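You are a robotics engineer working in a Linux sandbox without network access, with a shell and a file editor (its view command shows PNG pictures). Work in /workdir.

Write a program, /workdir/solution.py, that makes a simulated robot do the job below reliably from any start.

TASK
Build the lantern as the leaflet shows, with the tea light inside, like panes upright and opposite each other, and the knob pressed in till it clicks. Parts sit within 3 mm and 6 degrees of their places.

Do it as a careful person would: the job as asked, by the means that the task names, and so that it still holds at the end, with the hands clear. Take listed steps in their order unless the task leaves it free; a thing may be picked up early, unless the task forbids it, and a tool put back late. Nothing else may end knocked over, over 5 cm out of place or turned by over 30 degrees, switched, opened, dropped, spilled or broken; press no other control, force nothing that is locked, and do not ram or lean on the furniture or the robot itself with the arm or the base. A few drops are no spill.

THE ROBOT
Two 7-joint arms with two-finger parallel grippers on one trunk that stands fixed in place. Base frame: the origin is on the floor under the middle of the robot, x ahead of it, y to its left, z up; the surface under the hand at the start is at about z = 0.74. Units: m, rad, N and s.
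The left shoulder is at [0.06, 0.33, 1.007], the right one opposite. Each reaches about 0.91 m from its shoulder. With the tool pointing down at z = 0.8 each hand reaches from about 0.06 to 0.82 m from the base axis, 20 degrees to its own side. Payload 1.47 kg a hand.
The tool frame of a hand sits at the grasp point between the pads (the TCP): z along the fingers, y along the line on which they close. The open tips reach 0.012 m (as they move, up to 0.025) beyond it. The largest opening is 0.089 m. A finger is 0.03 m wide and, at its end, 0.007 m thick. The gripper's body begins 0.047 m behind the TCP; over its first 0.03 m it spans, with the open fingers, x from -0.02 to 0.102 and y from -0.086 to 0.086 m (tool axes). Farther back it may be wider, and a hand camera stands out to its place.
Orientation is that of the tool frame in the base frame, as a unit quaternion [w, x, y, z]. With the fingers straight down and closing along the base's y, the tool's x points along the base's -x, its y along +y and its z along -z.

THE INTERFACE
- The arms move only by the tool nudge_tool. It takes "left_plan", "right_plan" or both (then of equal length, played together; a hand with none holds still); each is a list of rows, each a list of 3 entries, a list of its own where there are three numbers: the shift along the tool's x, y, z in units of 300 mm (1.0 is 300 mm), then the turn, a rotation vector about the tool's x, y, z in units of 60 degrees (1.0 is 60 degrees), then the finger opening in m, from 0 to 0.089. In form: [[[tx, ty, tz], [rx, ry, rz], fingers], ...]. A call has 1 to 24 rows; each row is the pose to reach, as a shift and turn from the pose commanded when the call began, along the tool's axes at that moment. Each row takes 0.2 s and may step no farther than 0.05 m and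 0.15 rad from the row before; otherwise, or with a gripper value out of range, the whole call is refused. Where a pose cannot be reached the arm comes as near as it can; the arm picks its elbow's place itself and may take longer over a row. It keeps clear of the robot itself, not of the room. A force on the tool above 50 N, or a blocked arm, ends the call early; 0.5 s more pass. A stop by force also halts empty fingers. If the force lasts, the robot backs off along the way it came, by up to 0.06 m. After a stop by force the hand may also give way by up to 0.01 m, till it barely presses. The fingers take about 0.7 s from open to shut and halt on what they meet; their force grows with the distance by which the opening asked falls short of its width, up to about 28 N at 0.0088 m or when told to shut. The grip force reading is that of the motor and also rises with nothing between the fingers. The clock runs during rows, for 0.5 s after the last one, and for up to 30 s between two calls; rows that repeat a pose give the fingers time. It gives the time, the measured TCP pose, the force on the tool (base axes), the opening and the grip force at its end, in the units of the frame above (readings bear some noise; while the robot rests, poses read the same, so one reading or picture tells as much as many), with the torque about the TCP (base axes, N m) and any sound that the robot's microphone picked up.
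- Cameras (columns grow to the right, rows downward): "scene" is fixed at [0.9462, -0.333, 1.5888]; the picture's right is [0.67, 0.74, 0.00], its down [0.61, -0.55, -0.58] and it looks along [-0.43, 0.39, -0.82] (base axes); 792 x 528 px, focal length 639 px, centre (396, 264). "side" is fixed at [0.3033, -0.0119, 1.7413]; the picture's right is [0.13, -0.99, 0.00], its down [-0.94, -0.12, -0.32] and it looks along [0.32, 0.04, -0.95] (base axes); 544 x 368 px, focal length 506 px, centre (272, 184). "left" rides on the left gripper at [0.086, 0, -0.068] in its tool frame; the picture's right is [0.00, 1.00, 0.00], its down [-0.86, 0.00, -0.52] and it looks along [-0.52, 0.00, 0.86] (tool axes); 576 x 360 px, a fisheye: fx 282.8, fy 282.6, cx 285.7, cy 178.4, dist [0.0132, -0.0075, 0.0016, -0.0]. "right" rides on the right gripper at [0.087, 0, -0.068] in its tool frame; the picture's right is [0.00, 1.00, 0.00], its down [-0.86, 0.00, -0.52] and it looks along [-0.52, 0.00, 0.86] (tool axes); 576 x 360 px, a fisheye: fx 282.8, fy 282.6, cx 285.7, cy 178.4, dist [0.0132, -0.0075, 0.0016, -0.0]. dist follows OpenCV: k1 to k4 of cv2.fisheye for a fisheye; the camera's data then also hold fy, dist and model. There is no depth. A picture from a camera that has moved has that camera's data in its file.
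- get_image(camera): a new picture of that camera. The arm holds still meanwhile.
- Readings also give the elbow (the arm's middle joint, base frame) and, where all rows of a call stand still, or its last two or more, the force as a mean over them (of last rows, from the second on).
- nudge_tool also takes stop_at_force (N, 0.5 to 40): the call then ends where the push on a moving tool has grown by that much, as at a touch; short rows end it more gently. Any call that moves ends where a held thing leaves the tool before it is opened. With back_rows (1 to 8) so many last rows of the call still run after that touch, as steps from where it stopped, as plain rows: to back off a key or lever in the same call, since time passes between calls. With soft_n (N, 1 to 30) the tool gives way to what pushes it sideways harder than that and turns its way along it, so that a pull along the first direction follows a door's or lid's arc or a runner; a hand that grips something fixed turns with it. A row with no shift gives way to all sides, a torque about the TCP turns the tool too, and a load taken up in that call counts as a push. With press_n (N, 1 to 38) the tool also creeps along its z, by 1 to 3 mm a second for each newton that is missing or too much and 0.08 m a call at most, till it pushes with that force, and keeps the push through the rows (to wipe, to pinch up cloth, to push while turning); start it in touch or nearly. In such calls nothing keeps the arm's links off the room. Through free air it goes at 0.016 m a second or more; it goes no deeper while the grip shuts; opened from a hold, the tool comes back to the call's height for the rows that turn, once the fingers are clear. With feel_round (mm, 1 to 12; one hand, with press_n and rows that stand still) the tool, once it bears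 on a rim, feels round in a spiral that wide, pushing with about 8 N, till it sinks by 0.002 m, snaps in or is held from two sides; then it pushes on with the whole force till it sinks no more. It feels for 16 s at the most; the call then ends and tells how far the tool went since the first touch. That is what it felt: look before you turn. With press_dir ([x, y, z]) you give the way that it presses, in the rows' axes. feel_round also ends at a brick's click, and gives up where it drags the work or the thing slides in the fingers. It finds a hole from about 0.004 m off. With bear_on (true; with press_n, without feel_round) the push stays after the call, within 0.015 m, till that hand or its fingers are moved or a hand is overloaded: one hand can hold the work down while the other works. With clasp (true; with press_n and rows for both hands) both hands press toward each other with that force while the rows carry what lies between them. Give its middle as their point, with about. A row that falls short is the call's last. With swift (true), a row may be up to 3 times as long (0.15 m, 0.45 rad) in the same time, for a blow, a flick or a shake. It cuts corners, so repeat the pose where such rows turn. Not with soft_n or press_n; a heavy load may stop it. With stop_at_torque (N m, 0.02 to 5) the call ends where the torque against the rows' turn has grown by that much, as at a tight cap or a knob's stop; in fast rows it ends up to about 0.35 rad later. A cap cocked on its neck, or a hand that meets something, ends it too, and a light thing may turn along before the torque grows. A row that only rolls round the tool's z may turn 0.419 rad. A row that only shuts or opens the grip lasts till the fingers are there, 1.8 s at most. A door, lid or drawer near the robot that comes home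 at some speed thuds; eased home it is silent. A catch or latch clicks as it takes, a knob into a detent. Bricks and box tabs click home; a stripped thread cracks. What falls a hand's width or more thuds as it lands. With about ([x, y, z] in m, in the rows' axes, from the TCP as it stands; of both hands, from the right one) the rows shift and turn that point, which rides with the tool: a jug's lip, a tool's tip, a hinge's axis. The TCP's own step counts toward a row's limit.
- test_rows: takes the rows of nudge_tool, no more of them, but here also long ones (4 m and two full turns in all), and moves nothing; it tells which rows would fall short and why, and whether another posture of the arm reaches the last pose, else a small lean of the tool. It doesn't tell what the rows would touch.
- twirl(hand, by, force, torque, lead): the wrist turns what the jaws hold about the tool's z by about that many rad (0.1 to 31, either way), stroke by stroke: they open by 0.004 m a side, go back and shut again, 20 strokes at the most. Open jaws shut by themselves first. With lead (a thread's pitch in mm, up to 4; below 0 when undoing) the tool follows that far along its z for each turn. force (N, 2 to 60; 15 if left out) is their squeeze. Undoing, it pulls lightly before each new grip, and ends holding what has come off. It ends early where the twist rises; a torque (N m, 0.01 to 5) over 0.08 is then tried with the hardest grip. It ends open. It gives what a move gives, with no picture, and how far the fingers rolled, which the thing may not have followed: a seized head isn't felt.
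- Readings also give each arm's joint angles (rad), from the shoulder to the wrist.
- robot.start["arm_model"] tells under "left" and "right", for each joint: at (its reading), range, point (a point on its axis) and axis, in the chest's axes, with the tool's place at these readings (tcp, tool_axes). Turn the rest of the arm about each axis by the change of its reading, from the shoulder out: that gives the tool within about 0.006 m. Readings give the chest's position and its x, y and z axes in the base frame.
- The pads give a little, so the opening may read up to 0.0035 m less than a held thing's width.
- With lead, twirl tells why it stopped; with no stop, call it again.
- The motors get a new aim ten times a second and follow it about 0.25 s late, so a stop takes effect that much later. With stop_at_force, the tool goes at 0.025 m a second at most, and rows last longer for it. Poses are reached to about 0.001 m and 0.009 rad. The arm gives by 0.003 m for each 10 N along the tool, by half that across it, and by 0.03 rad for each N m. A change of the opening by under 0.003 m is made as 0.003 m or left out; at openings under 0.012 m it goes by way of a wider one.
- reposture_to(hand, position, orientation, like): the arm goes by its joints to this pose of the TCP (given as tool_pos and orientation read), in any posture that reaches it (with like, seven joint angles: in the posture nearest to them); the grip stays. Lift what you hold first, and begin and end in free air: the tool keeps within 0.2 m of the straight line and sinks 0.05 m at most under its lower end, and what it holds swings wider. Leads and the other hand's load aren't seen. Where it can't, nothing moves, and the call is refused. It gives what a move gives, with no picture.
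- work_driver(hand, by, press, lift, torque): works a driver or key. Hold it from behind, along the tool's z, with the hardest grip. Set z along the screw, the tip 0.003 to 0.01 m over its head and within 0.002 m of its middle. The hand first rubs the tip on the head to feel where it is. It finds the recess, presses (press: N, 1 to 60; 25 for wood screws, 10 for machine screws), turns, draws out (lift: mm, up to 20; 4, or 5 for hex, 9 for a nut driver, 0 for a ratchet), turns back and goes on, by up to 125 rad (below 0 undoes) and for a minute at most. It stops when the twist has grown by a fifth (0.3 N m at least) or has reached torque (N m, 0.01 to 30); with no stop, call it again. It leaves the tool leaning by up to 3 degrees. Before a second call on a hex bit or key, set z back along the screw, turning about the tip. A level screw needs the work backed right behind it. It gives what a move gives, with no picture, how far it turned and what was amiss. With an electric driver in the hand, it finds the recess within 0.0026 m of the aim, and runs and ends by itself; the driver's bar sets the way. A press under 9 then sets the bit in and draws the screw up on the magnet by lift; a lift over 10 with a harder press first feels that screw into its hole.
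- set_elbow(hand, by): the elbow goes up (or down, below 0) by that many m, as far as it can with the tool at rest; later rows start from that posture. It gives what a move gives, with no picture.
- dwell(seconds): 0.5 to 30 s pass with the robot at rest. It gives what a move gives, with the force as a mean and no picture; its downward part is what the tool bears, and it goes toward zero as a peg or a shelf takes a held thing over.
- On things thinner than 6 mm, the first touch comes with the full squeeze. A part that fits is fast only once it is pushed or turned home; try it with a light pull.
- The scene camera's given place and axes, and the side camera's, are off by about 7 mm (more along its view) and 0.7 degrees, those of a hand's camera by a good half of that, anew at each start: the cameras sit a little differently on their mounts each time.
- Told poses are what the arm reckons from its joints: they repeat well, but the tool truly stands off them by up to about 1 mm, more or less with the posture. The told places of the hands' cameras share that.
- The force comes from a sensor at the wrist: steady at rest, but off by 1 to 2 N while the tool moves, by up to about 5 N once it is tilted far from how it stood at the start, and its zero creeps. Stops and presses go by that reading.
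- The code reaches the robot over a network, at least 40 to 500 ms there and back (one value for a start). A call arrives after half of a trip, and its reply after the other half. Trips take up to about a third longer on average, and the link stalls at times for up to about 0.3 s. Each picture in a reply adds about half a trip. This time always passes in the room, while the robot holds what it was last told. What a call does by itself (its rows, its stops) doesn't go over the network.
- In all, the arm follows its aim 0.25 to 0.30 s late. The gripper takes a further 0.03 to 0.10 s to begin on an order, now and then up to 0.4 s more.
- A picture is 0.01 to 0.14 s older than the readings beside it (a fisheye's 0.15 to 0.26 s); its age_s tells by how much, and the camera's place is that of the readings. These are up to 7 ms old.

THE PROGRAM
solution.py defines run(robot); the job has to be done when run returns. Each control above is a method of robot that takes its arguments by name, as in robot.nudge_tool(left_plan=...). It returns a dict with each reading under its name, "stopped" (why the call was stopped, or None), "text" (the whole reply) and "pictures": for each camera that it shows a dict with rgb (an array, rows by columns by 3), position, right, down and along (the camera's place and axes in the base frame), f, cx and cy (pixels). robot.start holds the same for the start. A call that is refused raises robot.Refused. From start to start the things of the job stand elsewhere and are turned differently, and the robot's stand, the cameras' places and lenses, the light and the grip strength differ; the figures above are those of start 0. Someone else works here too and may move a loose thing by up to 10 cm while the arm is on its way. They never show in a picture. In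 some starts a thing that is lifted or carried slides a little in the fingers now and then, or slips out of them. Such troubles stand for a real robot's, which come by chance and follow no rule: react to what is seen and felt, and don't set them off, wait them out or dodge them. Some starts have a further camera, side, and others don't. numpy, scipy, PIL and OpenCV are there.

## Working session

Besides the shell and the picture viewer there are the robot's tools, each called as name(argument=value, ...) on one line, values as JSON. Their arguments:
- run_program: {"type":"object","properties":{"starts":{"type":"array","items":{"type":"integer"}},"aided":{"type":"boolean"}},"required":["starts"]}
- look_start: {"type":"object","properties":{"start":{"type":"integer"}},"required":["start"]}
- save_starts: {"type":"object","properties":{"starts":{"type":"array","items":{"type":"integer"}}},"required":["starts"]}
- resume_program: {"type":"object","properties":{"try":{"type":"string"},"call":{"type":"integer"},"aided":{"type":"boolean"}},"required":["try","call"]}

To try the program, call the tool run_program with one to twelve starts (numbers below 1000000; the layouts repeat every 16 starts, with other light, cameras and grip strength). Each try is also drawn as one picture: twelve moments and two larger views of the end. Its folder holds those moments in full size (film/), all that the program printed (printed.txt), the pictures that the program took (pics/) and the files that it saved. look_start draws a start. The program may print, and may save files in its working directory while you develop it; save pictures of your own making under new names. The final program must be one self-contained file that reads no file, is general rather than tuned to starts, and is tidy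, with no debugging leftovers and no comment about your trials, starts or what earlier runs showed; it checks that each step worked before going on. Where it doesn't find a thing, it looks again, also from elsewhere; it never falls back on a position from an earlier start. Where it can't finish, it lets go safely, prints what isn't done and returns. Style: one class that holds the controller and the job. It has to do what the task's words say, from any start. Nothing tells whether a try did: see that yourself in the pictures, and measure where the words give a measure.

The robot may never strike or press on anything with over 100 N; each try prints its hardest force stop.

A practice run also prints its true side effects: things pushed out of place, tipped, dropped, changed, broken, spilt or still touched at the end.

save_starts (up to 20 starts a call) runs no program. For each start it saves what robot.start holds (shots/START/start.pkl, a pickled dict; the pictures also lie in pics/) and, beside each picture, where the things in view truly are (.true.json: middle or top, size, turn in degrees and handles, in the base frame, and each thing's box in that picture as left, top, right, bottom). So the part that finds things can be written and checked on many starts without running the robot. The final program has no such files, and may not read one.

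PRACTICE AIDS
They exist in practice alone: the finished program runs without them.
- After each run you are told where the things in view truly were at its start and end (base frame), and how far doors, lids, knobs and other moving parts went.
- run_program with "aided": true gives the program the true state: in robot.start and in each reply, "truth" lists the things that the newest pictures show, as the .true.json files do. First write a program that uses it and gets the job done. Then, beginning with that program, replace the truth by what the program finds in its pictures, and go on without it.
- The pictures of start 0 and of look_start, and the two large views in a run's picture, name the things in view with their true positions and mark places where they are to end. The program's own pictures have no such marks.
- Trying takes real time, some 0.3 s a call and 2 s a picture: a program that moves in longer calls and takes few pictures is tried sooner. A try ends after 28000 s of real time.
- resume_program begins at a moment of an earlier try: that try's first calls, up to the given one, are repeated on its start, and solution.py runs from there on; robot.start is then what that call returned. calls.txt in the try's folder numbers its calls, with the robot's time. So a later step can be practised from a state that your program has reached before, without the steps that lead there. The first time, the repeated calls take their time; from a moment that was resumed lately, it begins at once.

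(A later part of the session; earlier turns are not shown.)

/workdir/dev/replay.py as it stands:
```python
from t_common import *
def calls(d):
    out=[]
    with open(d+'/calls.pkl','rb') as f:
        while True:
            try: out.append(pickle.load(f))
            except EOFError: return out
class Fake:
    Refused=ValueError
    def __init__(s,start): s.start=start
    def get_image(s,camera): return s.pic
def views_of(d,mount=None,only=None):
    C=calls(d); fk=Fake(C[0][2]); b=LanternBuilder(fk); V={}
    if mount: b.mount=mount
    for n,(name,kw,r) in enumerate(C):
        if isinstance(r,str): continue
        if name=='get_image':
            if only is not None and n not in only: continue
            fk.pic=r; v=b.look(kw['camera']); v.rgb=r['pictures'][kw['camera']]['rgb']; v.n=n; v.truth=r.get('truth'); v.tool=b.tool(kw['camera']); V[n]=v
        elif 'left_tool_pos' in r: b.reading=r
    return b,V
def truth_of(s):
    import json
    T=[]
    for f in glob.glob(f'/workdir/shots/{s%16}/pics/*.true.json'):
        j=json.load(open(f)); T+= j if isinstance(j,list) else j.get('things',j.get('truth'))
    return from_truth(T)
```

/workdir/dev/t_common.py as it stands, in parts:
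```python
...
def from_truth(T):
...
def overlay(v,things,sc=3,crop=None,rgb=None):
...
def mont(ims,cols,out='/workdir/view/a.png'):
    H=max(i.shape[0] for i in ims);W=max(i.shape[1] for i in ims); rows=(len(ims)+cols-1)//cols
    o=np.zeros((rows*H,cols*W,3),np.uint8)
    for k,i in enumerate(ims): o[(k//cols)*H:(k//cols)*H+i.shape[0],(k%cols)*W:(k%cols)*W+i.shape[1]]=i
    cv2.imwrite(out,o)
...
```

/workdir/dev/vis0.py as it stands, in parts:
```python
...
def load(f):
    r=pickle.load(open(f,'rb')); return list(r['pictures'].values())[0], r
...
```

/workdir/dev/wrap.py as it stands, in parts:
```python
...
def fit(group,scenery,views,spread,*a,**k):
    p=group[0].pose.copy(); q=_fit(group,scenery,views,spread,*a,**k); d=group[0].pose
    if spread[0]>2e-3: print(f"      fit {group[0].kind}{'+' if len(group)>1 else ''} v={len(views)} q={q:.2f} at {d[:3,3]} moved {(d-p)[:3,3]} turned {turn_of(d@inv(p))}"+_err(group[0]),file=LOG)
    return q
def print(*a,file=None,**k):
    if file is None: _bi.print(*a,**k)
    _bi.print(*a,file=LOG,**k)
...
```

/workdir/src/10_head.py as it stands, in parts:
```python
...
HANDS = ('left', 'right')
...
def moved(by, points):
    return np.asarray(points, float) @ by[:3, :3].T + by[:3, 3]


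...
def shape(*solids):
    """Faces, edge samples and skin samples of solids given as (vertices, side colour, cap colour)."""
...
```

run_program(starts=[3], aided=true)

```text
start 3: the program crashed; ended at 784 s after 321 calls; force stops 0; side effects: lantern frame is still touched; picture: runs/010_start3/film.png
truly, at the start (base frame, m): lantern base middle [0.479, -0.047, 0.747], turned -71.0 degrees; grooved post middle [0.629, 0.499, 0.808], turned 120.0 degrees; grooved post middle [0.655, 0.454, 0.808], turned -150.0 degrees; grooved post middle [0.681, 0.409, 0.808], turned 120.0 degrees; grooved post middle [0.707, 0.364, 0.808], turned -150.0 degrees; battery tea light middle [0.588, 0.17, 0.76], turned -65.0 degrees; red star pane middle [0.702, 0.006, 0.797], turned -22.0 degrees; green tree pane middle [0.664, -0.086, 0.797], turned -22.0 degrees; red star pane middle [0.683, -0.04, 0.797], turned -22.0 degrees; green tree pane middle [0.645, -0.132, 0.797], turned -22.0 degrees; top frame middle [0.46, 0.453, 0.757], turned -111.0 degrees; lantern roof middle [0.46, 0.137, 0.76], turned 45.0 degrees; brass knob middle [0.53, 0.283, 0.747], turned 160.0 degrees; pane block middle [0.674, -0.062, 0.751], turned -112.0 degrees; frame rest middle [0.46, 0.453, 0.747], turned -111.0 degrees
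truly, at the end (base frame, m): lantern base middle [0.477, -0.048, 0.747], turned -73.0 degrees; grooved post middle [0.531, -0.081, 0.807], turned 108.0 degrees; grooved post middle [0.503, 0.011, 0.807], turned -163.0 degrees; grooved post middle [0.445, -0.11, 0.808], turned 16.0 degrees; grooved post middle [0.422, -0.013, 0.807], turned -73.0 degrees; battery tea light middle [0.477, -0.048, 0.765], turned -74.0 degrees; red star pane middle [0.49, -0.094, 0.806], turned 18.0 degrees; green tree pane middle [0.436, -0.059, 0.806], turned -74.0 degrees; red star pane middle [0.463, -0.001, 0.806], turned 16.0 degrees; green tree pane middle [0.517, -0.035, 0.806], turned -74.0 degrees; top frame middle [0.475, -0.044, 0.885], turned -163.0 degrees; lantern roof middle [0.46, 0.137, 0.76], turned 45.0 degrees; brass knob middle [0.53, 0.283, 0.747], turned 160.0 degrees; pane block middle [0.675, -0.064, 0.751], turned -114.0 degrees
height 7.1
height -0.1
placed tea light 0.68
grooves 90 1.15
height 1.3
placed post 0.87
grooves 180 0.1
height 2.4
placed post 0.87
grooves 90 0.06
height 2.6
height 2.5
placed post 0.96
grooves 180 1.0
height 2.5
placed post 0.84
height 0.8
placed red pane 0.18
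height 3.4
height 2.2
placed red pane 0.49
height 1.0
placed green pane 0.87
height 2.0
placed green pane 0.67
Traceback (most recent call last):
  File "solution.py", line 1158, in run
    t=_tm.time(); r=_Rec(robot); _run(r); print('real',round(_tm.time()-t),'cpu',round(_tm.process_time()))
                                 ~~~~^^^
  File "solution.py", line 1107, in run
    LanternBuilder(robot).build()
    ~~~~~~~~~~~~~~~~~~~~~~~~~~~^^
  File "solution.py", line 1100, in build
    self.add(slot.kind)
    ~~~~~~~~^^^^^^^^^^^
  File "solution.py", line 1152, in g
    r=f(self,*a,**k)
  File "solution.py", line 1074, in add
    self.put(choice.hand, *ways[choice.goal])
    ~~~~~~~~^^^^^^^^^^^^^^^^^^^^^^^^^^^^^^^^^
  File "solution.py", line 1152, in g
    r=f(self,*a,**k)
  File "solution.py", line 1030, in put
    self.sight(hand, slot)
    ~~~~~~~~~~^^^^^^^^^^^^
  File "solution.py", line 996, in sight
    raise RuntimeError('the lantern is not where it was seen')
RuntimeError: the lantern is not where it was seen
```

```bash
cd /workdir; grep -v "^#.* pic" runs/010_start3/log.txt | awk '/^> calibrate/{f=1} f' | cut -c1-210 | head -120
```

```text
> calibrate []
#31 t=88.8 nudge_tool right n=12 {} p=[518.1 -18.3 958.9] w=88.9 F=[0.0, -0.3, -0.5]  
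#33 t=94.6 nudge_tool right n=21 {} p=[ 532.5 -120.   942.9] w=88.9 F=[-0.4, -0.3, -0.3]  
#35 t=100.4 nudge_tool right n=21 {} p=[429.2 -92.1 927.8] w=88.9 F=[-0.2, -0.2, -0.3]  
#37 t=106.8 nudge_tool right n=24 {} p=[419.4 -44.8 941.8] w=88.9 F=[-0.6, -0.4, -0.4]  
#38 t=112.5 nudge_tool right n=24 {} p=[416.5 -12.3 942.7] w=88.9 F=[-0.1, -0.2, -0.3]  
#39 t=118.2 nudge_tool right n=24 {} p=[419.9  13.4 943.2] w=88.9 F=[0.0, 0.0, -0.2]  
#41 t=122.8 nudge_tool right n=15 {} p=[502.3  43.5 943.9] w=88.9 F=[0.1, 0.0, -0.3]  
      fit base v=5 q=0.99 at [479.08 -45.93 740.05] moved [-8.47 -2.56  0.04] turned [ 0.06  0.01 -0.07] ERR [0.08 1.06 0.08] yaw -0.2 tilt 0.1/0
#43 t=129.2 nudge_tool right n=24 {} p=[ 424.  -498.1 1057.7] w=88.9 F=[-0.3, -0.1, -0.5]  
#44 t=131.1 nudge_tool right n=5 {} p=[ 370.1 -539.6 1060.6] w=88.9 F=[-0.1, -0.3, -0.4]  
#45 t=136.9 nudge_tool left n=24 {} p=[543.1 108.2 963.8] w=88.9 F=[0.3, 0.3, 0.0]  
#46 t=138.8 nudge_tool left n=5 {} p=[523.   30.1 942.7] w=88.9 F=[0.4, 0.4, 0.3]  
#48 t=145.2 nudge_tool left n=24 {} p=[511.7 -64.9 957.2] w=88.9 F=[-0.1, 0.3, 0.0]  
#49 t=146.7 nudge_tool left n=3 {} p=[509.9 -71.5 958.6] w=88.9 F=[0.1, 0.6, 0.2]  
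#51 t=153.1 nudge_tool left n=24 {} p=[425.4 -95.3 926.2] w=88.9 F=[0.1, 0.1, 0.1]  
#52 t=154.6 nudge_tool left n=3 {} p=[421.  -94.7 928.2] w=88.9 F=[-0.3, 0.6, 0.1]  
#53 t=156.8 reposture_to left n=0 {} p=[420.7 -94.9 928.2] w=88.9 F=[0.2, 0.6, 0.0]  
#54 t=158.0 nudge_tool left n=2 {} p=[420.8 -94.9 927.8] w=88.9 F=[0.2, 0.2, 0.0]  
#56 t=163.0 nudge_tool left n=17 {} p=[396.2 -15.  942.8] w=88.9 F=[0.3, 0.3, 0.1]  
#58 t=169.4 nudge_tool left n=24 {} p=[ 463.8 -133.6  943.6] w=88.9 F=[0.3, 0.3, 0.1]  
      fit base v=5 q=0.99 at [481.14 -47.06 739.97] moved [ 2.06 -1.13 -0.08] turned [-0.06 -0.11 -0.13] ERR [ 2.13 -0.06 -0.  ] yaw -0.3 tilt 0.1/0
< calibrate 2.9s 
> take_stock []
      fit frame v=9 q=0.97 at [461.6  455.04 751.82] moved [-1.06  1.22 -1.35] turned [ 0.28  0.   -0.21] ERR [ 1.59  2.03 -1.68] yaw -0.2 tilt 0.2/0
      fit base v=11 q=0.90 at [479.87 -46.47 739.77] moved [-1.1  -1.1   0.64] turned [ 0.04 -0.38 -0.41] ERR [ 0.83  0.52 -0.21] yaw -0.0 tilt 0.4/0
      fit post v=9 q=0.86 at [709.72 364.6  756.43] moved [0.74 1.1  1.47] turned [  0.86  -0.01 -22.44] ERR [2.32 0.44 0.93] yaw 179.2 tilt 0.5/0
      fit post v=9 q=0.76 at [682.78 409.95 756.13] moved [1.38 0.56 0.44] turned [ 0.37 -0.63 -7.66] ERR [1.4  0.6  0.63] yaw -89.4 tilt 0.6/0
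      fit post v=8 q=0.82 at [630.64 500.15 755.44] moved [ 1.72  0.06 -0.03] turned [ 0.42 -0.58  4.26] ERR [ 1.1   0.92 -0.06] yaw -89.2 tilt 0.6/0
      fit post v=9 q=0.91 at [657.22 455.07 756.13] moved [ 1.87  1.6  -0.51] turned [ 0.5  -0.35  1.84] ERR [1.85 0.76 0.63] yaw -175.8 tilt 0.5/0
      fit red pane v=12 q=0.49 at [703.45   8.13 744.51] moved [-0.32  3.84  0.47] turned [ 2.23 -0.53  0.9 ] ERR [ 0.94  0.66 -0.51] yaw -0.5 tilt 1.7/2
      fit red pane v=11 q=0.51 at [685.68 -40.4  745.21] moved [-1.45  5.28  0.18] turned [3.6  1.32 1.3 ] ERR [ 1.55 -0.85  0.2 ] yaw -0.4 tilt 1.3/2
      fit green pane v=11 q=0.54 at [ 646.2  -132.31  745.24] moved [-0.16 -3.7   0.55] turned [-2.78 -0.54 -1.05] ERR [ 0.24 -0.87  0.23] yaw -0.5 tilt 1.2/2
      fit green pane v=11 q=0.54 at [664.46 -84.6  745.35] moved [-3.04  5.18 -0.66] turned [3.72 2.18 1.22] ERR [ 0.25 -0.06  0.33] yaw -0.4 tilt 1.6/2
      fit roof v=12 q=0.77 at [461.2  137.8  745.61] moved [-0.04 -1.18 -0.25] turned [-1.33  0.82  0.8 ] ERR [ 1.34  1.21 -0.37] yaw -0.8 tilt 1.8/0
      fit tea light v=12 q=0.91 at [589.84 170.04 739.9 ] moved [0.89 0.13 0.11] turned [-0.1  -0.07  4.21] ERR [1.78 0.09 0.15] yaw -17.5 tilt 0.2/0
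      fit knob v=12 q=0.84 at [529.46 292.56 743.9 ] moved [0.26 0.67 0.21] turned [ 0.66 -0.1  -0.65] ERR [ 1.6   1.01 -1.3 ] yaw -39.8 tilt 78.5/79
      fit post block v=8 q=0.87 at [683.81 409.46 741.53] moved [ 2.23 -1.57  1.48] turned [0.18 0.12 0.14]
      fit pane block v=11 q=0.62 at [675.03 -59.88 740.1 ] moved [-3.6  -7.86 -0.82] turned [0.19 0.98 0.16] ERR [1.36 2.09 0.59] yaw -0.8 tilt 1.6/0
< take_stock 9.6s [('frame', [462.0, 455.0, 752.0]), ('base', [480.0, -46.0, 740.0]), ('post', [710.0, 365.0, 756.0]), ('post', [683.0, 410.0, 756.0]), ('post', [631.0, 500.0, 755.0]), ('post', [657.0, 455.0, 7
< survey 14.4s 
> add ['tea light']
> examine ['tea light']
#60 t=184.8 nudge_tool left n=20 {} p=[590.7 176.4 865.2] w=88.9 F=[0.3, 0.0, 0.5]  
#62 t=191.3 nudge_tool left n=24 {} p=[586.1 168.6 864.7] w=88.9 F=[0.0, 0.2, 0.2]  
#63 t=194.0 nudge_tool left n=9 {} p=[584.8 166.  864.7] w=88.9 F=[0.1, 0.3, 0.2]  
      fit tea light v=2 q=0.93 at [589.27 169.7  743.05] moved [-0.57 -0.34  3.16] turned [  0.12  -0.09 -10.32] ERR [ 1.19 -0.28  3.3 ] yaw -27.9 tilt 0.2/0
< examine 0.6s 
> plan ['tea light']
< plan 0.8s ('left', 1, np.int64(22), 0)
> take ['left', 'tea light']
#65 t=199.7 nudge_tool left n=17 {} p=[589.6 170.4 816.8] w=55.9 F=[0.6, 0.4, 0.3]  
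      fit tea light v=1 q=0.80 at [588.84 170.15 742.9 ] moved [-0.43  0.44 -0.15] turned [0.1  0.07 0.05] ERR [0.78 0.12 3.15] yaw -27.8 tilt 0.2/0
      fit tea light v=3 q=0.89 at [589.17 169.91 743.  ] moved [-0.1   0.2  -0.05] turned [ 0.55  0.07 -0.87] ERR [ 1.11 -0.27  3.25] yaw -28.7 tilt 0.5/0
#67 t=201.6 nudge_tool left n=2 {} p=[588.8 169.6 807. ] w=55.9 F=[0.0, 0.1, 0.4]  
#68 t=204.5 nudge_tool left n=10 {'stop_at_force': 5} p=[589.7 169.8 777.2] w=55.9 F=[0.2, 0.3, 0.3]  
#69 t=206.4 nudge_tool left n=3 {} p=[589.8 169.7 777.5] w=36.4 F=[0.2, 0.3, 0.3]  
      fit tea light v=1 q=0.45 at [589.42 170.26 743.24] moved [-0.35  0.23  0.24] turned [-0.4   0.67  0.02] ERR [0.67 0.24 2.49] yaw -29.8 tilt 0.7/0
#71 t=209.3 nudge_tool left n=7 {} p=[589.3 169.9 807.1] w=36.4 F=[0.0, 0.1, 0.2]  
< take 0.2s 
> put ['left', 'tea light']
#72 t=213.6 nudge_tool left n=17 {} p=[479.  -47.4 803.4] w=36.4 F=[0.0, 0.3, 0.3]  
      fit base v=1 q=0.92 at [480.57 -47.47 741.  ] moved [ 0.7  -1.    1.24] turned [ 0.01  0.   -0.29] ERR [ 1.53 -0.48  1.03] yaw -0.3 tilt 0.4/0
      fit tea light v=1 q=0.41 at [479.8  -46.75 768.15] moved [ 0.35  0.02 -1.  ] turned [ 0.14 -0.34  0.02] ERR [0.47 0.13 1.39] yaw -29.2 tilt 1.0/1
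#74 t=215.9 nudge_tool left n=4 {} p=[480.4 -48.  793.4] w=36.4 F=[0.3, 0.5, 0.1]  
#75 t=217.2 nudge_tool left n=2 {} p=[480.1 -48.1 799.3] w=36.4 F=[0.1, 0.2, -0.1]  
#76 t=218.7 nudge_tool left n=3 {} p=[479.  -48.6 793.1] w=36.4 F=[0.2, 0.3, 0.3]  
#77 t=220.0 nudge_tool left n=2 {} p=[481.  -47.6 799.5] w=36.4 F=[0.0, 0.2, 0.0]  
#78 t=221.5 nudge_tool left n=3 {} p=[480.2 -47.4 793.3] w=36.4 F=[-0.2, 0.4, 0.5]  
#79 t=222.7 nudge_tool left n=2 {} p=[480.6 -47.7 799.1] w=36.4 F=[0.3, 0.4, 0.0]  
#80 t=224.2 nudge_tool left n=3 {} p=[480.4 -47.6 792.7] w=36.4 F=[0.1, 0.3, 0.0]  
#81 t=226.2 nudge_tool left n=14 {'stop_at_force': 4} p=[480.7 -47.7 789.4] w=36.4 F=[0.1, 0.5, 0.3] stopped in row 6 (left hand): the force on the tool changed by as much as was asked; the c 
height 7.1
#82 t=227.5 nudge_tool left n=2 {} p=[480.3 -47.6 796.3] w=36.4 F=[0.0, 0.4, -0.3]  
      fit base v=1 q=0.87 at [480.79 -47.45 741.06] moved [0.22 0.02 0.06] turned [ 0.02  0.01 -0.02] ERR [ 1.74 -0.46  1.09] yaw -0.3 tilt 0.4/0
      fit tea light v=1 q=0.38 at [481.47 -47.15 760.76] moved [ 0.62 -0.04 -0.28] turned [ 0.22 -0.23  0.01] ERR [ 1.21 -0.25  2.01] yaw -29.2 tilt 0.8/1
#84 t=229.4 nudge_tool left n=2 {} p=[480.1 -47.6 793.8] w=36.4 F=[-0.3, 0.1, 0.3]  
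#85 t=232.5 nudge_tool left n=14 {'stop_at_force': 4} p=[479.9 -47.4 782.5] w=36.4 F=[0.0, 0.5, 0.2] stopped in row 11 (left hand): the force on the tool changed by as much as was asked; the  
height -0.1
#86 t=234.2 nudge_tool left n=3 {} p=[479.9 -47.4 782.5] w=46.0 F=[0.0, 0.4, 0.0]  
#87 t=236.3 nudge_tool left n=6 {} p=[479.9 -47.9 822.2] w=46.0 F=[0.1, 0.2, 0.3]  
      fit tea light v=1 q=0.68 at [480.75 -47.79 747.06] moved [-0.   -0.32 -0.  ] turned [ 0.09  0.1  -0.07] ERR [ 0.65 -0.85  2.31] yaw 0.6 tilt 0.3/0
placed tea light 0.68
< put 0.3s 
< add 1.9s 
> add ['post']
> examine ['post']
#89 t=242.8 nudge_tool left n=24 {} p=[633.5 332.4 922.7] w=88.4 F=[0.1, 0.1, 0.0]  
#90 t=245.9 nudge_tool left n=11 {} p=[611.9 507.2 911.1] w=88.4 F=[0.3, 0.3, 0.0]  
#91 t=248.1 reposture_to left n=0 {} p=[611.7 506.5 911.8] w=88.4 F=[0.0, 0.3, 0.4]  
#92 t=249.4 nudge_tool left n=2 {} p=[611.6 506.8 911.3] w=88.4 F=[0.1, 0.3, 0.2]  
#94 t=254.8 nudge_tool left n=19 {} p=[633.8 519.1 910.9] w=88.4 F=[0.2, 0.3, 0.5]  
      fit post v=2 q=0.84 at [630.07 499.82 756.41] moved [-0.57 -0.33  0.97] turned [ 0.06  0.42 -3.9 ] ERR [0.89 0.56 0.91] yaw -93.2 tilt 0.3/0
grooves 90 1.15
< examine 0.7s 
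> plan ['post']
< plan 0.8s ('left', 2, np.int64(1), 0)
> take ['left', 'post']
#96 t=260.1 nudge_tool left n=15 {} p=[629.6 499.4 896.7] w=33.5 F=[-0.1, 0.3, 0.5]  
      fit post v=1 q=0.82 at [629.65 499.27 756.49] moved [-0.42 -0.55  0.08] turned [0.02 0.02 2.29] ERR [ 0.5  -0.02  0.99] yaw -0.9 tilt 0.4/0
      fit post v=3 q=0.85 at [630.09 499.76 756.59] moved [ 0.02 -0.06  0.18] turned [-0.03 -0.01 -0.42] ERR [0.9  0.54 1.09] yaw -3.6 tilt 0.3/0
#98 t=262.2 nudge_tool left n=2 {} p=[629.2 499.  886.4] w=33.5 F=[0.1, 0.2, 0.4]  
#99 t=265.1 nudge_tool left n=10 {'stop_at_force': 5} p=[629.7 499.4 855.8] w=33.5 F=[0.2, 0.1, 0.6]  
#100 t=266.7 nudge_tool left n=3 {} p=[629.7 499.3 856. ] w=18.5 F=[0.3, 0.2, 0.9]  
      fit post v=1 q=0.73 at [630.94 499.43 756.63] moved [ 0.9  -0.42  0.04] turned [-0.16 -0.15  0.01] ERR [1.65 0.3  0.13] yaw 1.7 tilt 0.3/0
#102 t=269.6 nudge_tool left n=7 {} p=[629.8 499.5 887.1] w=18.5 F=[0.4, 0.1, 0.5]  
< take 0.2s 
> put ['left', 'post']
#103 t=275.5 nudge_tool left n=24 {} p=[ 647.1  166.8 1037.8] w=18.5 F=[0.6, 0.3, 0.4]  
#104 t=280.8 nudge_tool left n=22 {} p=[532.  -73.9 879.1] w=18.5 F=[0.1, -0.2, 0.2]  
      fit base+ v=1 q=0.97 at [480.76 -47.37 740.71] moved [-0.03  0.08 -0.35] turned [-0.02  0.01  0.1 ] ERR [ 1.72 -0.38  0.73] yaw -0.2 tilt 0.4/0
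      fit post v=1 q=0.79 at [531.78 -74.81 780.87] moved [-1.5  -0.49  1.14] turned [-0.13  0.67 -0.01] ERR [ 1.07 -0.58  1.37] yaw 0.8 tilt 0.4/0
#106 t=283.1 nudge_tool left n=4 {} p=[532.6 -73.6 864.4] w=18.5 F=[0.2, 0.1, 0.1]  
#107 t=286.2 nudge_tool left n=14 {'stop_at_force': 4} p=[532.2 -73.8 854.5] w=18.5 F=[0.1, 0.1, 0.8] stopped in row 12 (left hand): the force on the tool changed by as much as was asked; the  
height 1.3
#108 t=287.9 nudge_tool left n=3 {} p=[532.2 -73.8 854.5] w=28.1 F=[0.2, 0.0, 0.5]  
#109 t=290.0 nudge_tool left n=6 {} p=[532.4 -73.7 895.1] w=28.1 F=[0.1, 0.0, 0.2]  
      fit post v=1 q=0.87 at [534.02 -73.55 754.99] moved [ 0.07  0.1  -0.01] turned [-0.1   0.06 -0.72] ERR [ 1.75 -0.54  1.49] yaw 0.0 tilt 0.3/0
placed post 0.87
< put 0.3s 
```

View /workdir/runs/010_start3/film.png

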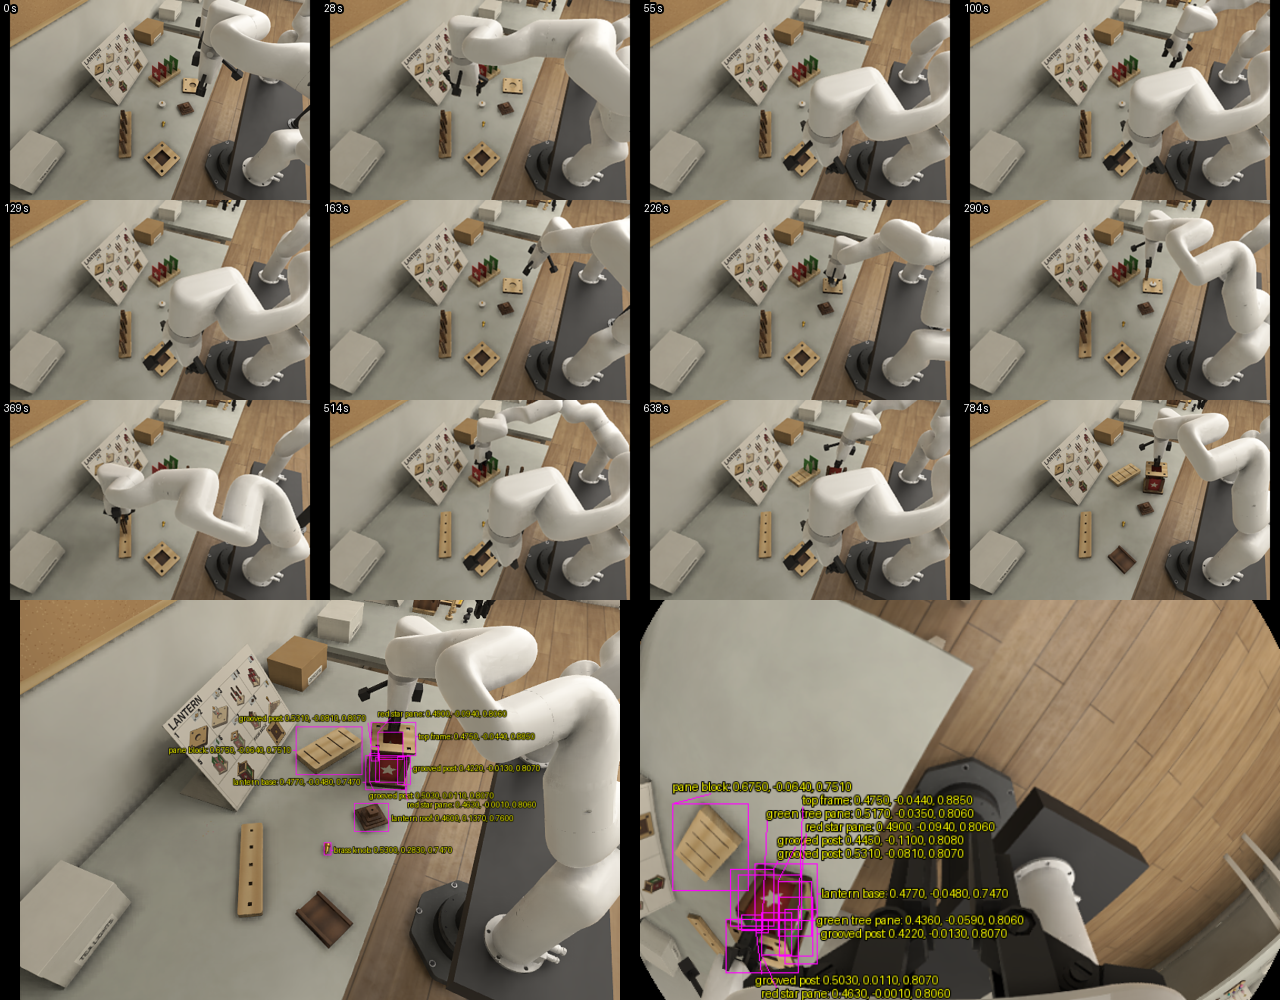

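```bash
cd /workdir; cat > dev/lg.sh <<'EOF'
#!/bin/bash
# lg.sh run from-pattern [n]: condensed log
awk -v pat="$2" '$0~pat{f=1} f' /workdir/runs/$1/log.txt | grep -v "^< \(add\|take\|put\|examine\)\|^> \(plan\|examine\)" | sed -e 's/nudge_tool //; s/ {} / /; s/stopped in row \([0-9]*\).*by as much as.*/STOP\1/; s/  */ /g; s/\[ /[/g; s/ \]/]/g' | cut -c1-${4:-170} | head -${3:-80}
EOF
chmod +x dev/lg.sh; dev/lg.sh 010_start3 "add ..red pane" 175 | grep -v "^#.*F=\[-\?0\.[0-9], -\?0\.[0-9], -\?0\.[0-9]\] $"
```

```text
> add ['red pane']
#198 pic right
#201 pic right
 fit red pane v=2 q=0.84 at [683.66 -37.54 746.07] moved [-2.02 2.86 0.86] turned [1.17 -0.04 0.08] ERR [-0.5 0.95 1.04] yaw -0.3 tilt 2.1/2
< plan 0.3s ('right', 2, np.int64(3), 2)
> take ['right', 'red pane']
#204 pic right
 fit red pane v=1 q=0.87 at [683.6 -38.22 746.04] moved [-0.07 -0.69 -0.03] turned [-0.43 0.23 -0.05] ERR [-0.36 0.65 1.02] yaw -0.4 tilt 1.6/2
 fit red pane v=3 q=0.85 at [684.91 -38.98 746.23] moved [1.24 -1.45 0.16] turned [-0.88 -0.6 -0.24] ERR [0.19 0.31 1.2] yaw -0.5 tilt 2.1/2
#208 pic right
 fit red pane v=1 q=0.62 at [684.78 -38.34 746.36] moved [-0.14 0.6 0.13] turned [-0.09 0.12 -0.54] ERR [0.16 1.04 1.33] yaw -0.9 tilt 1.9/1
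> put ['right', 'red pane']
#211 pic right
 fit base+ v=1 q=0.95 at [479.47 -46.29 740.26] moved [-1.06 1.11 -0.01] turned [0.01 0.02 0.18] ERR [0.42 0.7 0.28] yaw -0.6 tilt 0.4/0
 fit post v=1 q=0.91 at [505.76 6.83 754.52] moved [0.27 0.21 -0.] turned [0.03 0.08 -0.2] ERR [-0.62 0.79 1.02] yaw -0.4 tilt 0.4/0
 fit post v=1 q=0.92 at [425.69 -19.74 753.92] moved [-0.24 0.05 0.] turned [0.05 0.02 -0.44] ERR [-0.44 0.26 0.42] yaw -0.9 tilt 0.1/0
 fit red pane v=1 q=0.81 at [466. -7.31 882.71] moved [-1.1 -0.17 -0.39] turned [0.05 0.37 -0.02] ERR [-1.12 0.51 0.71] yaw -0.9 tilt 0.2/1
#218 t=540.0 right n=16 {'stop_at_force': 4} p=[467. -6.1 851.6] w=2.9 F=[-0.6, -0.6, 0.7] STOP14
height 0.8
#221 pic right
 fit red pane v=1 q=0.18 at [465.34 -6.3 754.23] moved [-0.61 0.04 0.01] turned [-0.04 -0.03 0.07] ERR [-1.05 0.66 0.23] yaw -0.5 tilt 0.4/0
placed red pane 0.18
> add ['red pane']
#226 pic left
#228 pic left
 fit red pane v=2 q=0.73 at [705.79 7.47 744.89] moved [2.33 -0.66 0.37] turned [0.07 -1.85 0.16] ERR [1.6 -0.07 -0.18] yaw -0.3 tilt 2.9/2
< plan 0.3s ('right', 9, np.int64(1), 12)
> take ['right', 'red pane']
#233 pic right
 fit red pane v=1 q=0.66 at [704.87 8.51 744.9] moved [-0.91 1.04 0.01] turned [-0.21 0.01 -0.43] ERR [0.68 1.18 -0.17] yaw -0.7 tilt 2.8/2
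 fit red pane v=3 q=0.63 at [705.94 7.45 745.3] moved [0.16 -0.01 0.41] turned [-0.13 -0.06 0.2] ERR [1.7 0.02 0.23] yaw -0.1 tilt 2.9/2
#237 pic right
 fit red pane v=1 q=0.56 at [707.76 6.42 745.63] moved [1.91 -0.79 0.34] turned [-0.14 -0.19 0.07] ERR [3.31 -0.98 0.55] yaw -0.0 tilt 3.1/2
> put ['right', 'red pane']
#240 pic right
 fit base+ v=1 q=0.87 at [479.25 -46.2 740.1] moved [-0.22 0.09 -0.16] turned [0. 0.01 -0.01] ERR [0.2 0.79 0.12] yaw -0.6 tilt 0.4/0
 fit post v=1 q=0.82 at [453.16 -99.87 753.86] moved [-0.21 -0.29 0.] turned [-0.04 -0. -0.25] ERR [-1.08 0.14 0.36] yaw -0.5 tilt 0.3/0
 fit post v=1 q=0.91 at [532.63 -72.54 754.4] moved [0.29 0.17 -0.] turned [0.01 0.01 0.33] ERR [-0.65 0.47 0.9] yaw 0.0 tilt 0.3/0
 fit red pane v=1 q=0.63 at [490.89 -86.24 885.03] moved [-0.97 -0.7 2.41] turned [-0.49 -0.01 0.17] ERR [2.44 1.26 3.02] yaw 0.1 tilt 0.7/1
#249 t=618.9 right n=16 {'stop_at_force': 4} p=[491. -86.5 851.2] w=2.9 F=[0.5, -0.4, 0.6] STOP11
height 3.4
#251 pic right
 fit base+ v=1 q=0.84 at [477.68 -46.29 739.81] moved [-1.57 -0.09 -0.29] turned [0.02 0.01 -0.74] ERR [-0.37 0.7 -0.17] yaw -0.3 tilt 0.4/0
 fit post v=1 q=0.86 at [449.41 -99.28 753.56] moved [-1.5 0.34 0.] turned [-0.24 -0.05 -0.] ERR [5.13 1.93 -0.94] yaw -0.2 tilt 0.4/8
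 fit post v=1 q=0.91 at [530.8 -73.18 754.09] moved [0.08 0.14 -0.] turned [0.02 0.04 -1.55] ERR [-0.44 -0.19 0.59] yaw 1.7 tilt 0.3/0
 fit red pane v=1 q=0.72 at [492.17 -84.16 872.85] moved [-1.36 -0.24 -0.99] turned [-0.1 0.46 -0.12] ERR [2.17 1.59 1.85] yaw -0.1 tilt 0.3/1
#254 t=634.0 right n=16 {'stop_at_force': 4} p=[488.6 -87.1 850.7] w=2.9 F=[0.0, -0.4, 0.8] STOP12
height 2.2
#257 pic right
 fit red pane v=1 q=0.49 at [490.36 -86.13 753.82] moved [0.08 -0.29 -0.] turned [0.05 0.03 -0.38] ERR [2.05 0.74 -0.18] yaw 0.1 tilt 0.4/0
placed red pane 0.49
> add ['green pane']
#259 pic right
#260 t=648.3 right n=24 p=[637. -151.8 899.2] w=88.9 F=[-1.3, -0.4, 0.2] 
#262 pic right
 fit green pane v=2 q=0.81 at [644.46 -131.76 746.44] moved [-1.74 0.56 1.2] turned [1.02 0.51 -2.2] ERR [-1.08 -1.21 1.42] yaw -2.7 tilt 1.7/2
< plan 0.4s ('right', 2, np.int64(2), 2)
> take ['right', 'green pane']
#264 pic right
 fit green pane v=1 q=0.41 at [645.11 -130.9 746.44] moved [0.65 0.86 0.] turned [-0.02 0.04 1.49] ERR [-0.35 -0.35 1.42] yaw -1.2 tilt 1.7/2
 fit green pane v=3 q=0.67 at [644.43 -131.75 746.32] moved [-0.02 0.01 -0.11] turned [-0.11 0.05 0.06] ERR [-1.05 -1.11 1.3] yaw -2.7 tilt 1.6/2
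#268 pic right
 fit green pane v=1 q=0.54 at [644.34 -132. 746.21] moved [-0.15 -0.38 -0.12] turned [-0.15 0. 0.21] ERR [-0.15 0.75 1.2] yaw 0.6 tilt 1.5/2
> put ['right', 'green pane']
#271 pic right
 fit base+ v=1 q=0.85 at [476.93 -46.04 739.88] moved [-0.75 0.25 0.07] turned [0.01 0.03 -0.5] ERR [-0.11 0.95 -0.1] yaw -0.8 tilt 0.4/0
 fit post v=1 q=0.87 at [529.66 -73.55 754.13] moved [-0.16 -0.15 0.] turned [-0.07 0.03 0.05] ERR [-0.53 1.5 0.63] yaw -0.7 tilt 0.2/0
 fit post v=1 q=0.80 at [504.67 7. 754.14] moved [0.28 0.52 0.] turned [-0.03 0.16 -0.22] ERR [-0.53 0.98 0.64] yaw -0.9 tilt 0.2/0
 fit green pane v=1 q=0.74 at [517.29 -31.45 882.18] moved [-0.1 1.14 -0.21] turned [0.35 -0.08 0.24] ERR [-1.06 1.94 1.18] yaw 0.7 tilt 0.8/1
#280 t=691.8 right n=16 {'stop_at_force': 4} p=[516.9 -34.2 852.1] w=2.9 F=[-0.8, -0.3, 0.6] STOP14
height 1.0
#283 pic right
 fit green pane v=1 q=0.87 at [517.45 -33.09 754.14] moved [0.02 -0.03 0.] turned [-0.03 -0.01 -0.99] ERR [0.14 1.86 0.14] yaw -0.8 tilt 0.4/0
placed green pane 0.87
> add ['green pane']
#284 t=699.5 right n=10 p=[661. -105.3 900.1] w=88.9 F=[-1.0, -0.3, 0.2] 
#285 pic right
#288 pic right
 fit green pane v=2 q=0.91 at [665.54 -85.26 745.89] moved [1.08 -0.66 0.53] turned [-1.03 -0.11 -1.21] ERR [0.22 1.23 0.88] yaw 0.4 tilt 0.7/0
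< plan 0.3s ('right', 2, np.int64(0), 1)
> take ['right', 'green pane']
#290 pic right
 fit green pane v=1 q=0.80 at [664.93 -86.05 745.96] moved [-0.61 -0.79 0.07] turned [-0.52 0.27 -0.5] ERR [-0.15 0.91 0.96] yaw -0.1 tilt 0.1/0
 fit green pane v=3 q=0.86 at [665.26 -85.61 745.91] moved [-0.28 -0.36 0.03] turned [-0.22 0.18 -0.28] ERR [0.1 1.08 0.91] yaw 0.1 tilt 0.4/0
#293 t=717.7 right n=3 p=[665.1 -86.4 842.1] w=2.9 F=[-1.3, -1.5, 0.8] 
#294 pic right
 fit green pane v=1 q=0.53 at [667.24 -86.73 745.93] moved [1.99 -1.08 0.01] turned [-0.18 -0.07 0.08] ERR [1.98 0.08 0.93] yaw -0.0 tilt 0.4/0
> put ['right', 'green pane']
#297 pic right
 fit base+ v=1 q=0.73 at [477.17 -45.86 739.55] moved [0.24 0.18 -0.33] turned [0. 0.01 0.2] ERR [0.13 1.13 -0.43] yaw -0.6 tilt 0.3/0
 fit post v=1 q=0.31 at [447.84 -98.76 753.31] moved [-0.79 -0.06 0.] turned [-0.01 -0.02 -0.19] ERR [5.59 2.45 -1.19] yaw -0.7 tilt 0.4/8
 fit post v=1 q=0.88 at [423.69 -18.02 753.29] moved [-0.22 0.31 0.] turned [-0.04 0.09 0.14] ERR [-0.3 1.98 -0.21] yaw -0.8 tilt 0.0/0
 fit green pane v=1 q=0.76 at [435.83 -56.57 882.83] moved [-0.64 1.82 0.4] turned [0.57 0.02 0.08] ERR [0.26 0.01 1.83] yaw -0.0 tilt 0.8/1
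#302 t=739.5 right n=16 {'stop_at_force': 4} p=[435.8 -58.2 851.1] w=2.9 F=[-0.5, -0.8, 0.7] STOP12
height 2.0
```

```bash
cd /workdir; dev/lg.sh 010_start3 "^#302" 40; cat > dev/pics.py <<'EOF'
from replay import *
# pics.py run cols scale n[:x0,y0,x1,y1] ...
C=calls('runs/'+sys.argv[1]); ims=[]
for a in sys.argv[4:]:
    n,_,c=a.partition(':'); i=list(C[int(n)][2]['pictures'].values())[0]['rgb'][:,:,::-1]
    if c: x0,y0,x1,y1=map(int,c.split(',')); i=i[y0:y1,x0:x1]
    i=cv2.resize((255*(i/255.)**0.7).astype(np.uint8),None,fx=float(sys.argv[3]),fy=float(sys.argv[3]),interpolation=cv2.INTER_CUBIC); cv2.putText(i,n,(4,14),0,0.5,(255,255,0),1); ims.append(i)
mont(ims,int(sys.argv[2]))
EOF
python dev/pics.py 010_start3 3 2 211:140,0,440,260 221:140,0,440,260 240:140,0,440,260 251:140,0,440,260 297:140,0,440,260 305:140,0,440,260
```

```text
#302 t=739.5 right n=16 {'stop_at_force': 4} p=[435.8 -58.2 851.1] w=2.9 F=[-0.5, -0.8, 0.7] STOP12
height 2.0
#303 t=741.2 right n=3 p=[435.3 -57.4 851.2] w=12.7 F=[-0.5, -0.5, 0.4] 
#304 t=743.3 right n=6 p=[435.2 -57.2 891.2] w=12.7 F=[-0.6, -0.2, 0.3] 
#305 pic right
 fit green pane v=1 q=0.67 at [436.28 -57.95 753.29] moved [0.12 0.02 -0.01] turned [-0.02 0.02 -0.33] ERR [-0.01 0.98 -0.71] yaw 0.0 tilt 0.3/0
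placed green pane 0.67
> add ['frame']
#306 t=749.6 right n=24 p=[393.2 -516.6 1053.8] w=12.7 F=[-0.2, 0.0, 0.2] 
#307 t=751.1 right n=3 p=[369.6 -539.5 1060.7] w=12.7 F=[-0.4, -0.1, 0.2] 
#308 t=755.0 left n=14 p=[464.8 474.5 858.5] w=88.9 F=[-0.3, -0.7, 0.3] 
#309 pic left
#310 t=760.5 left n=19 p=[480.9 454.8 858.6] w=88.9 F=[-0.2, -0.9, 0.3] 
#311 pic left
 fit frame v=2 q=0.95 at [461.23 453.94 754.89] moved [-0.36 -1.11 3.07] turned [0.09 -0.3 -0.03] ERR [1.21 0.92 1.39] yaw -0.2 tilt 0.5/0
< plan 0.1s ('left', 2, np.int64(0), 0)
> take ['left', 'frame']
#312 t=765.6 left n=17 p=[501.3 437.9 820.8] w=46.0 F=[-0.8, -0.5, 0.4] 
#313 pic left
 fit frame v=1 q=0.93 at [461.55 453.1 755.09] moved [0.31 -0.83 0.2] turned [-0.21 -0.01 0.04] ERR [1.52 0.1 1.59] yaw -0.2 tilt 0.4/0
 fit frame v=3 q=0.87 at [461.39 453.8 754.99] moved [0.16 -0.14 0.1] turned [-0.07 -0.27 0.02] ERR [1.35 0.79 1.49] yaw -0.2 tilt 0.7/0
#314 t=767.6 left n=2 p=[500.8 437.6 810.2] w=46.0 F=[-0.9, -0.5, 0.2] 
#315 t=770.5 left n=10 {'stop_at_force': 5} p=[501.5 437.9 780.7] w=46.0 F=[-0.7, -0.9, 0.6] 
#316 t=772.4 left n=3 p=[501.3 438.6 780.9] w=32.8 F=[-0.2, -0.8, 0.1] 
#317 pic left
 fit frame v=1 q=0.79 at [461.03 452.88 754.94] moved [0.08 -1.01 0.08] turned [0.3 0.42 -0.15] ERR [1.01 -0.15 0.44] yaw -0.2 tilt 0.6/0
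#318 t=775.2 left n=7 p=[501.7 438.5 810.9] w=32.8 F=[-0.8, -0.9, -0.5] 
> put ['left', 'frame']
#319 t=781.1 left n=24 p=[545.2 26.4 925.5] w=32.8 F=[-0.9, -0.8, -0.4] 
#320 t=783.4 left n=7 p=[489.4 -86.2 908.3] w=32.8 F=[-0.4, -0.9, -0.5] 
#321 pic left
 fit base+ v=1 q=0.29 at [476.9 -45.55 739.87] moved [-0.27 0.31 0.32] turned [0. 0.01 -0.95] ERR [-0.14 2.44 -0.11] yaw -0.6 tilt 0.3/0
```

View /workdir/view/a.png

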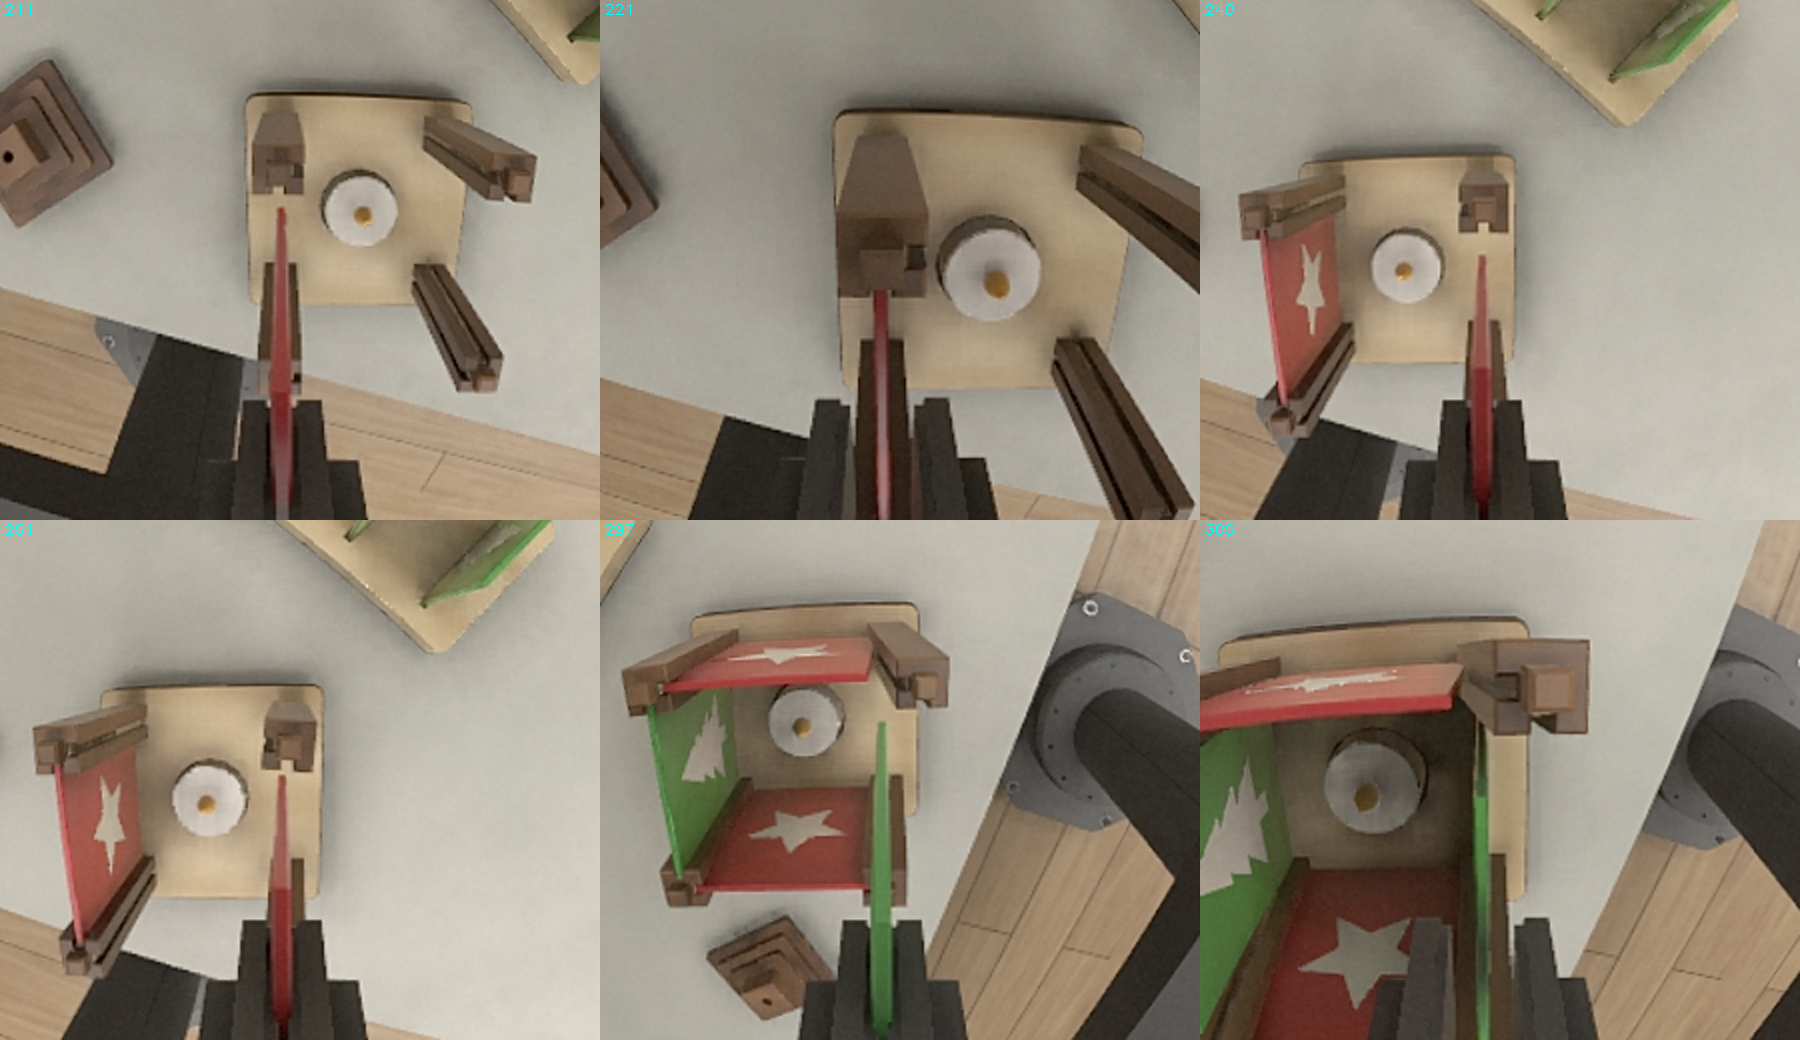

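```bash
cd /workdir; grep -n "grooves\|pic left" runs/010_start3/log.txt | sed -n 12,48p | awk '{printf "%s | ", $0}' | sed 's/[0-9]*://g'; cat >> dev/replay.py <<'EOF'
def calibrated(d,only=None):
    C=calls(d); N=[n for n,c in enumerate(C) if c[0]=='get_image'][:20]
    fx=d+'/mount.pkl'
    if not os.path.exists(fx):
        b,V=views_of(d,only=N[10:]); T=from_truth([t for v in V.values() for t in v.truth or []]) or truth_of(int(d.split('start')[-1])); base=[t for t in T if t.kind=='base'][0]; m={}
        for h in HANDS:
            m[h]=np.eye(4); fit([base],[],[v for v in V.values() if v.hand==h],(8,8,0.3,0.1,0.1,4),(14,9,5,3,2,2),mount=m[h])
        pickle.dump(m,open(fx,'wb'))
    return views_of(d,pickle.load(open(fx,'rb')),only)
EOF
cat > dev/t6.py <<'EOF'
from replay import *
b,V=calibrated('runs/010_start3',(61,64,66,70,73,88))
ims=[]
for n,v in V.items():
    T=from_truth(v.truth); t=[x for x in T if x.kind=='tea light'][0]; print(t.t)
    ims.append(overlay(v,[t],5,(moved(t.pose,t.shape.middle),290)))
mont(ims,3)
EOF
python dev/t6.py | cut -c1-250
```

```text
#61 pic left | #64 pic left | #66 pic left | #70 pic left | #73 pic left | #83 pic left | #88 pic left | #93 pic left | #95 pic left | grooves 90 1.15 | #97 pic left | #101 pic left | #105 pic left | #110 pic left | #113 pic left | #115 pic left | grooves 180 0.1 | #117 pic left | #121 pic left | #125 pic left | #134 pic left | #137 pic left | #140 pic left | grooves 90 0.06 | #142 pic left | #146 pic left | #152 pic left | #160 pic left | #165 pic left | #167 pic left | #170 pic left | grooves 180 1.0 | #172 pic left | #176 pic left | #180 pic left | #191 pic left | #226 pic left | {'name': 'battery tea light', 'centre': [0.588, 0.17, 0.76], 'size': [0.038, 0.038, 0.041], 'yaw': -65.0, 'tilt': 0, 'foot_top_z':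 [0.74, 0.781]}
{'name': 'battery tea light', 'centre': [0.588, 0.17, 0.76], 'size': [0.038, 0.038, 0.041], 'yaw': -65.0, 'tilt': 0, 'foot_top_z': [0.74, 0.781]}
{'name': 'battery tea light', 'centre': [0.588, 0.17, 0.76], 'size': [0.038, 0.038, 0.041], 'yaw': -65.0, 'tilt': 0, 'foot_top_z': [0.74, 0.781]}
{'name': 'battery tea light', 'centre': [0.589, 0.17, 0.761], 'size': [0.038, 0.038, 0.041], 'yaw': -64.0, 'tilt': 0, 'foot_top_z': [0.74, 0.781]}
{'name': 'battery tea light', 'centre': [0.479, -0.047, 0.787], 'size': [0.038, 0.038, 0.041], 'yaw': -72.0, 'tilt': 1, 'foot_top_z': [0.766, 0.808]}
{'name': 'battery tea light', 'centre': [0.48, -0.047, 0.765], 'size': [0.038, 0.038, 0.041], 'yaw': -72.0, 'tilt': 0, 'foot_top_z': [0.745, 0.786]}
```

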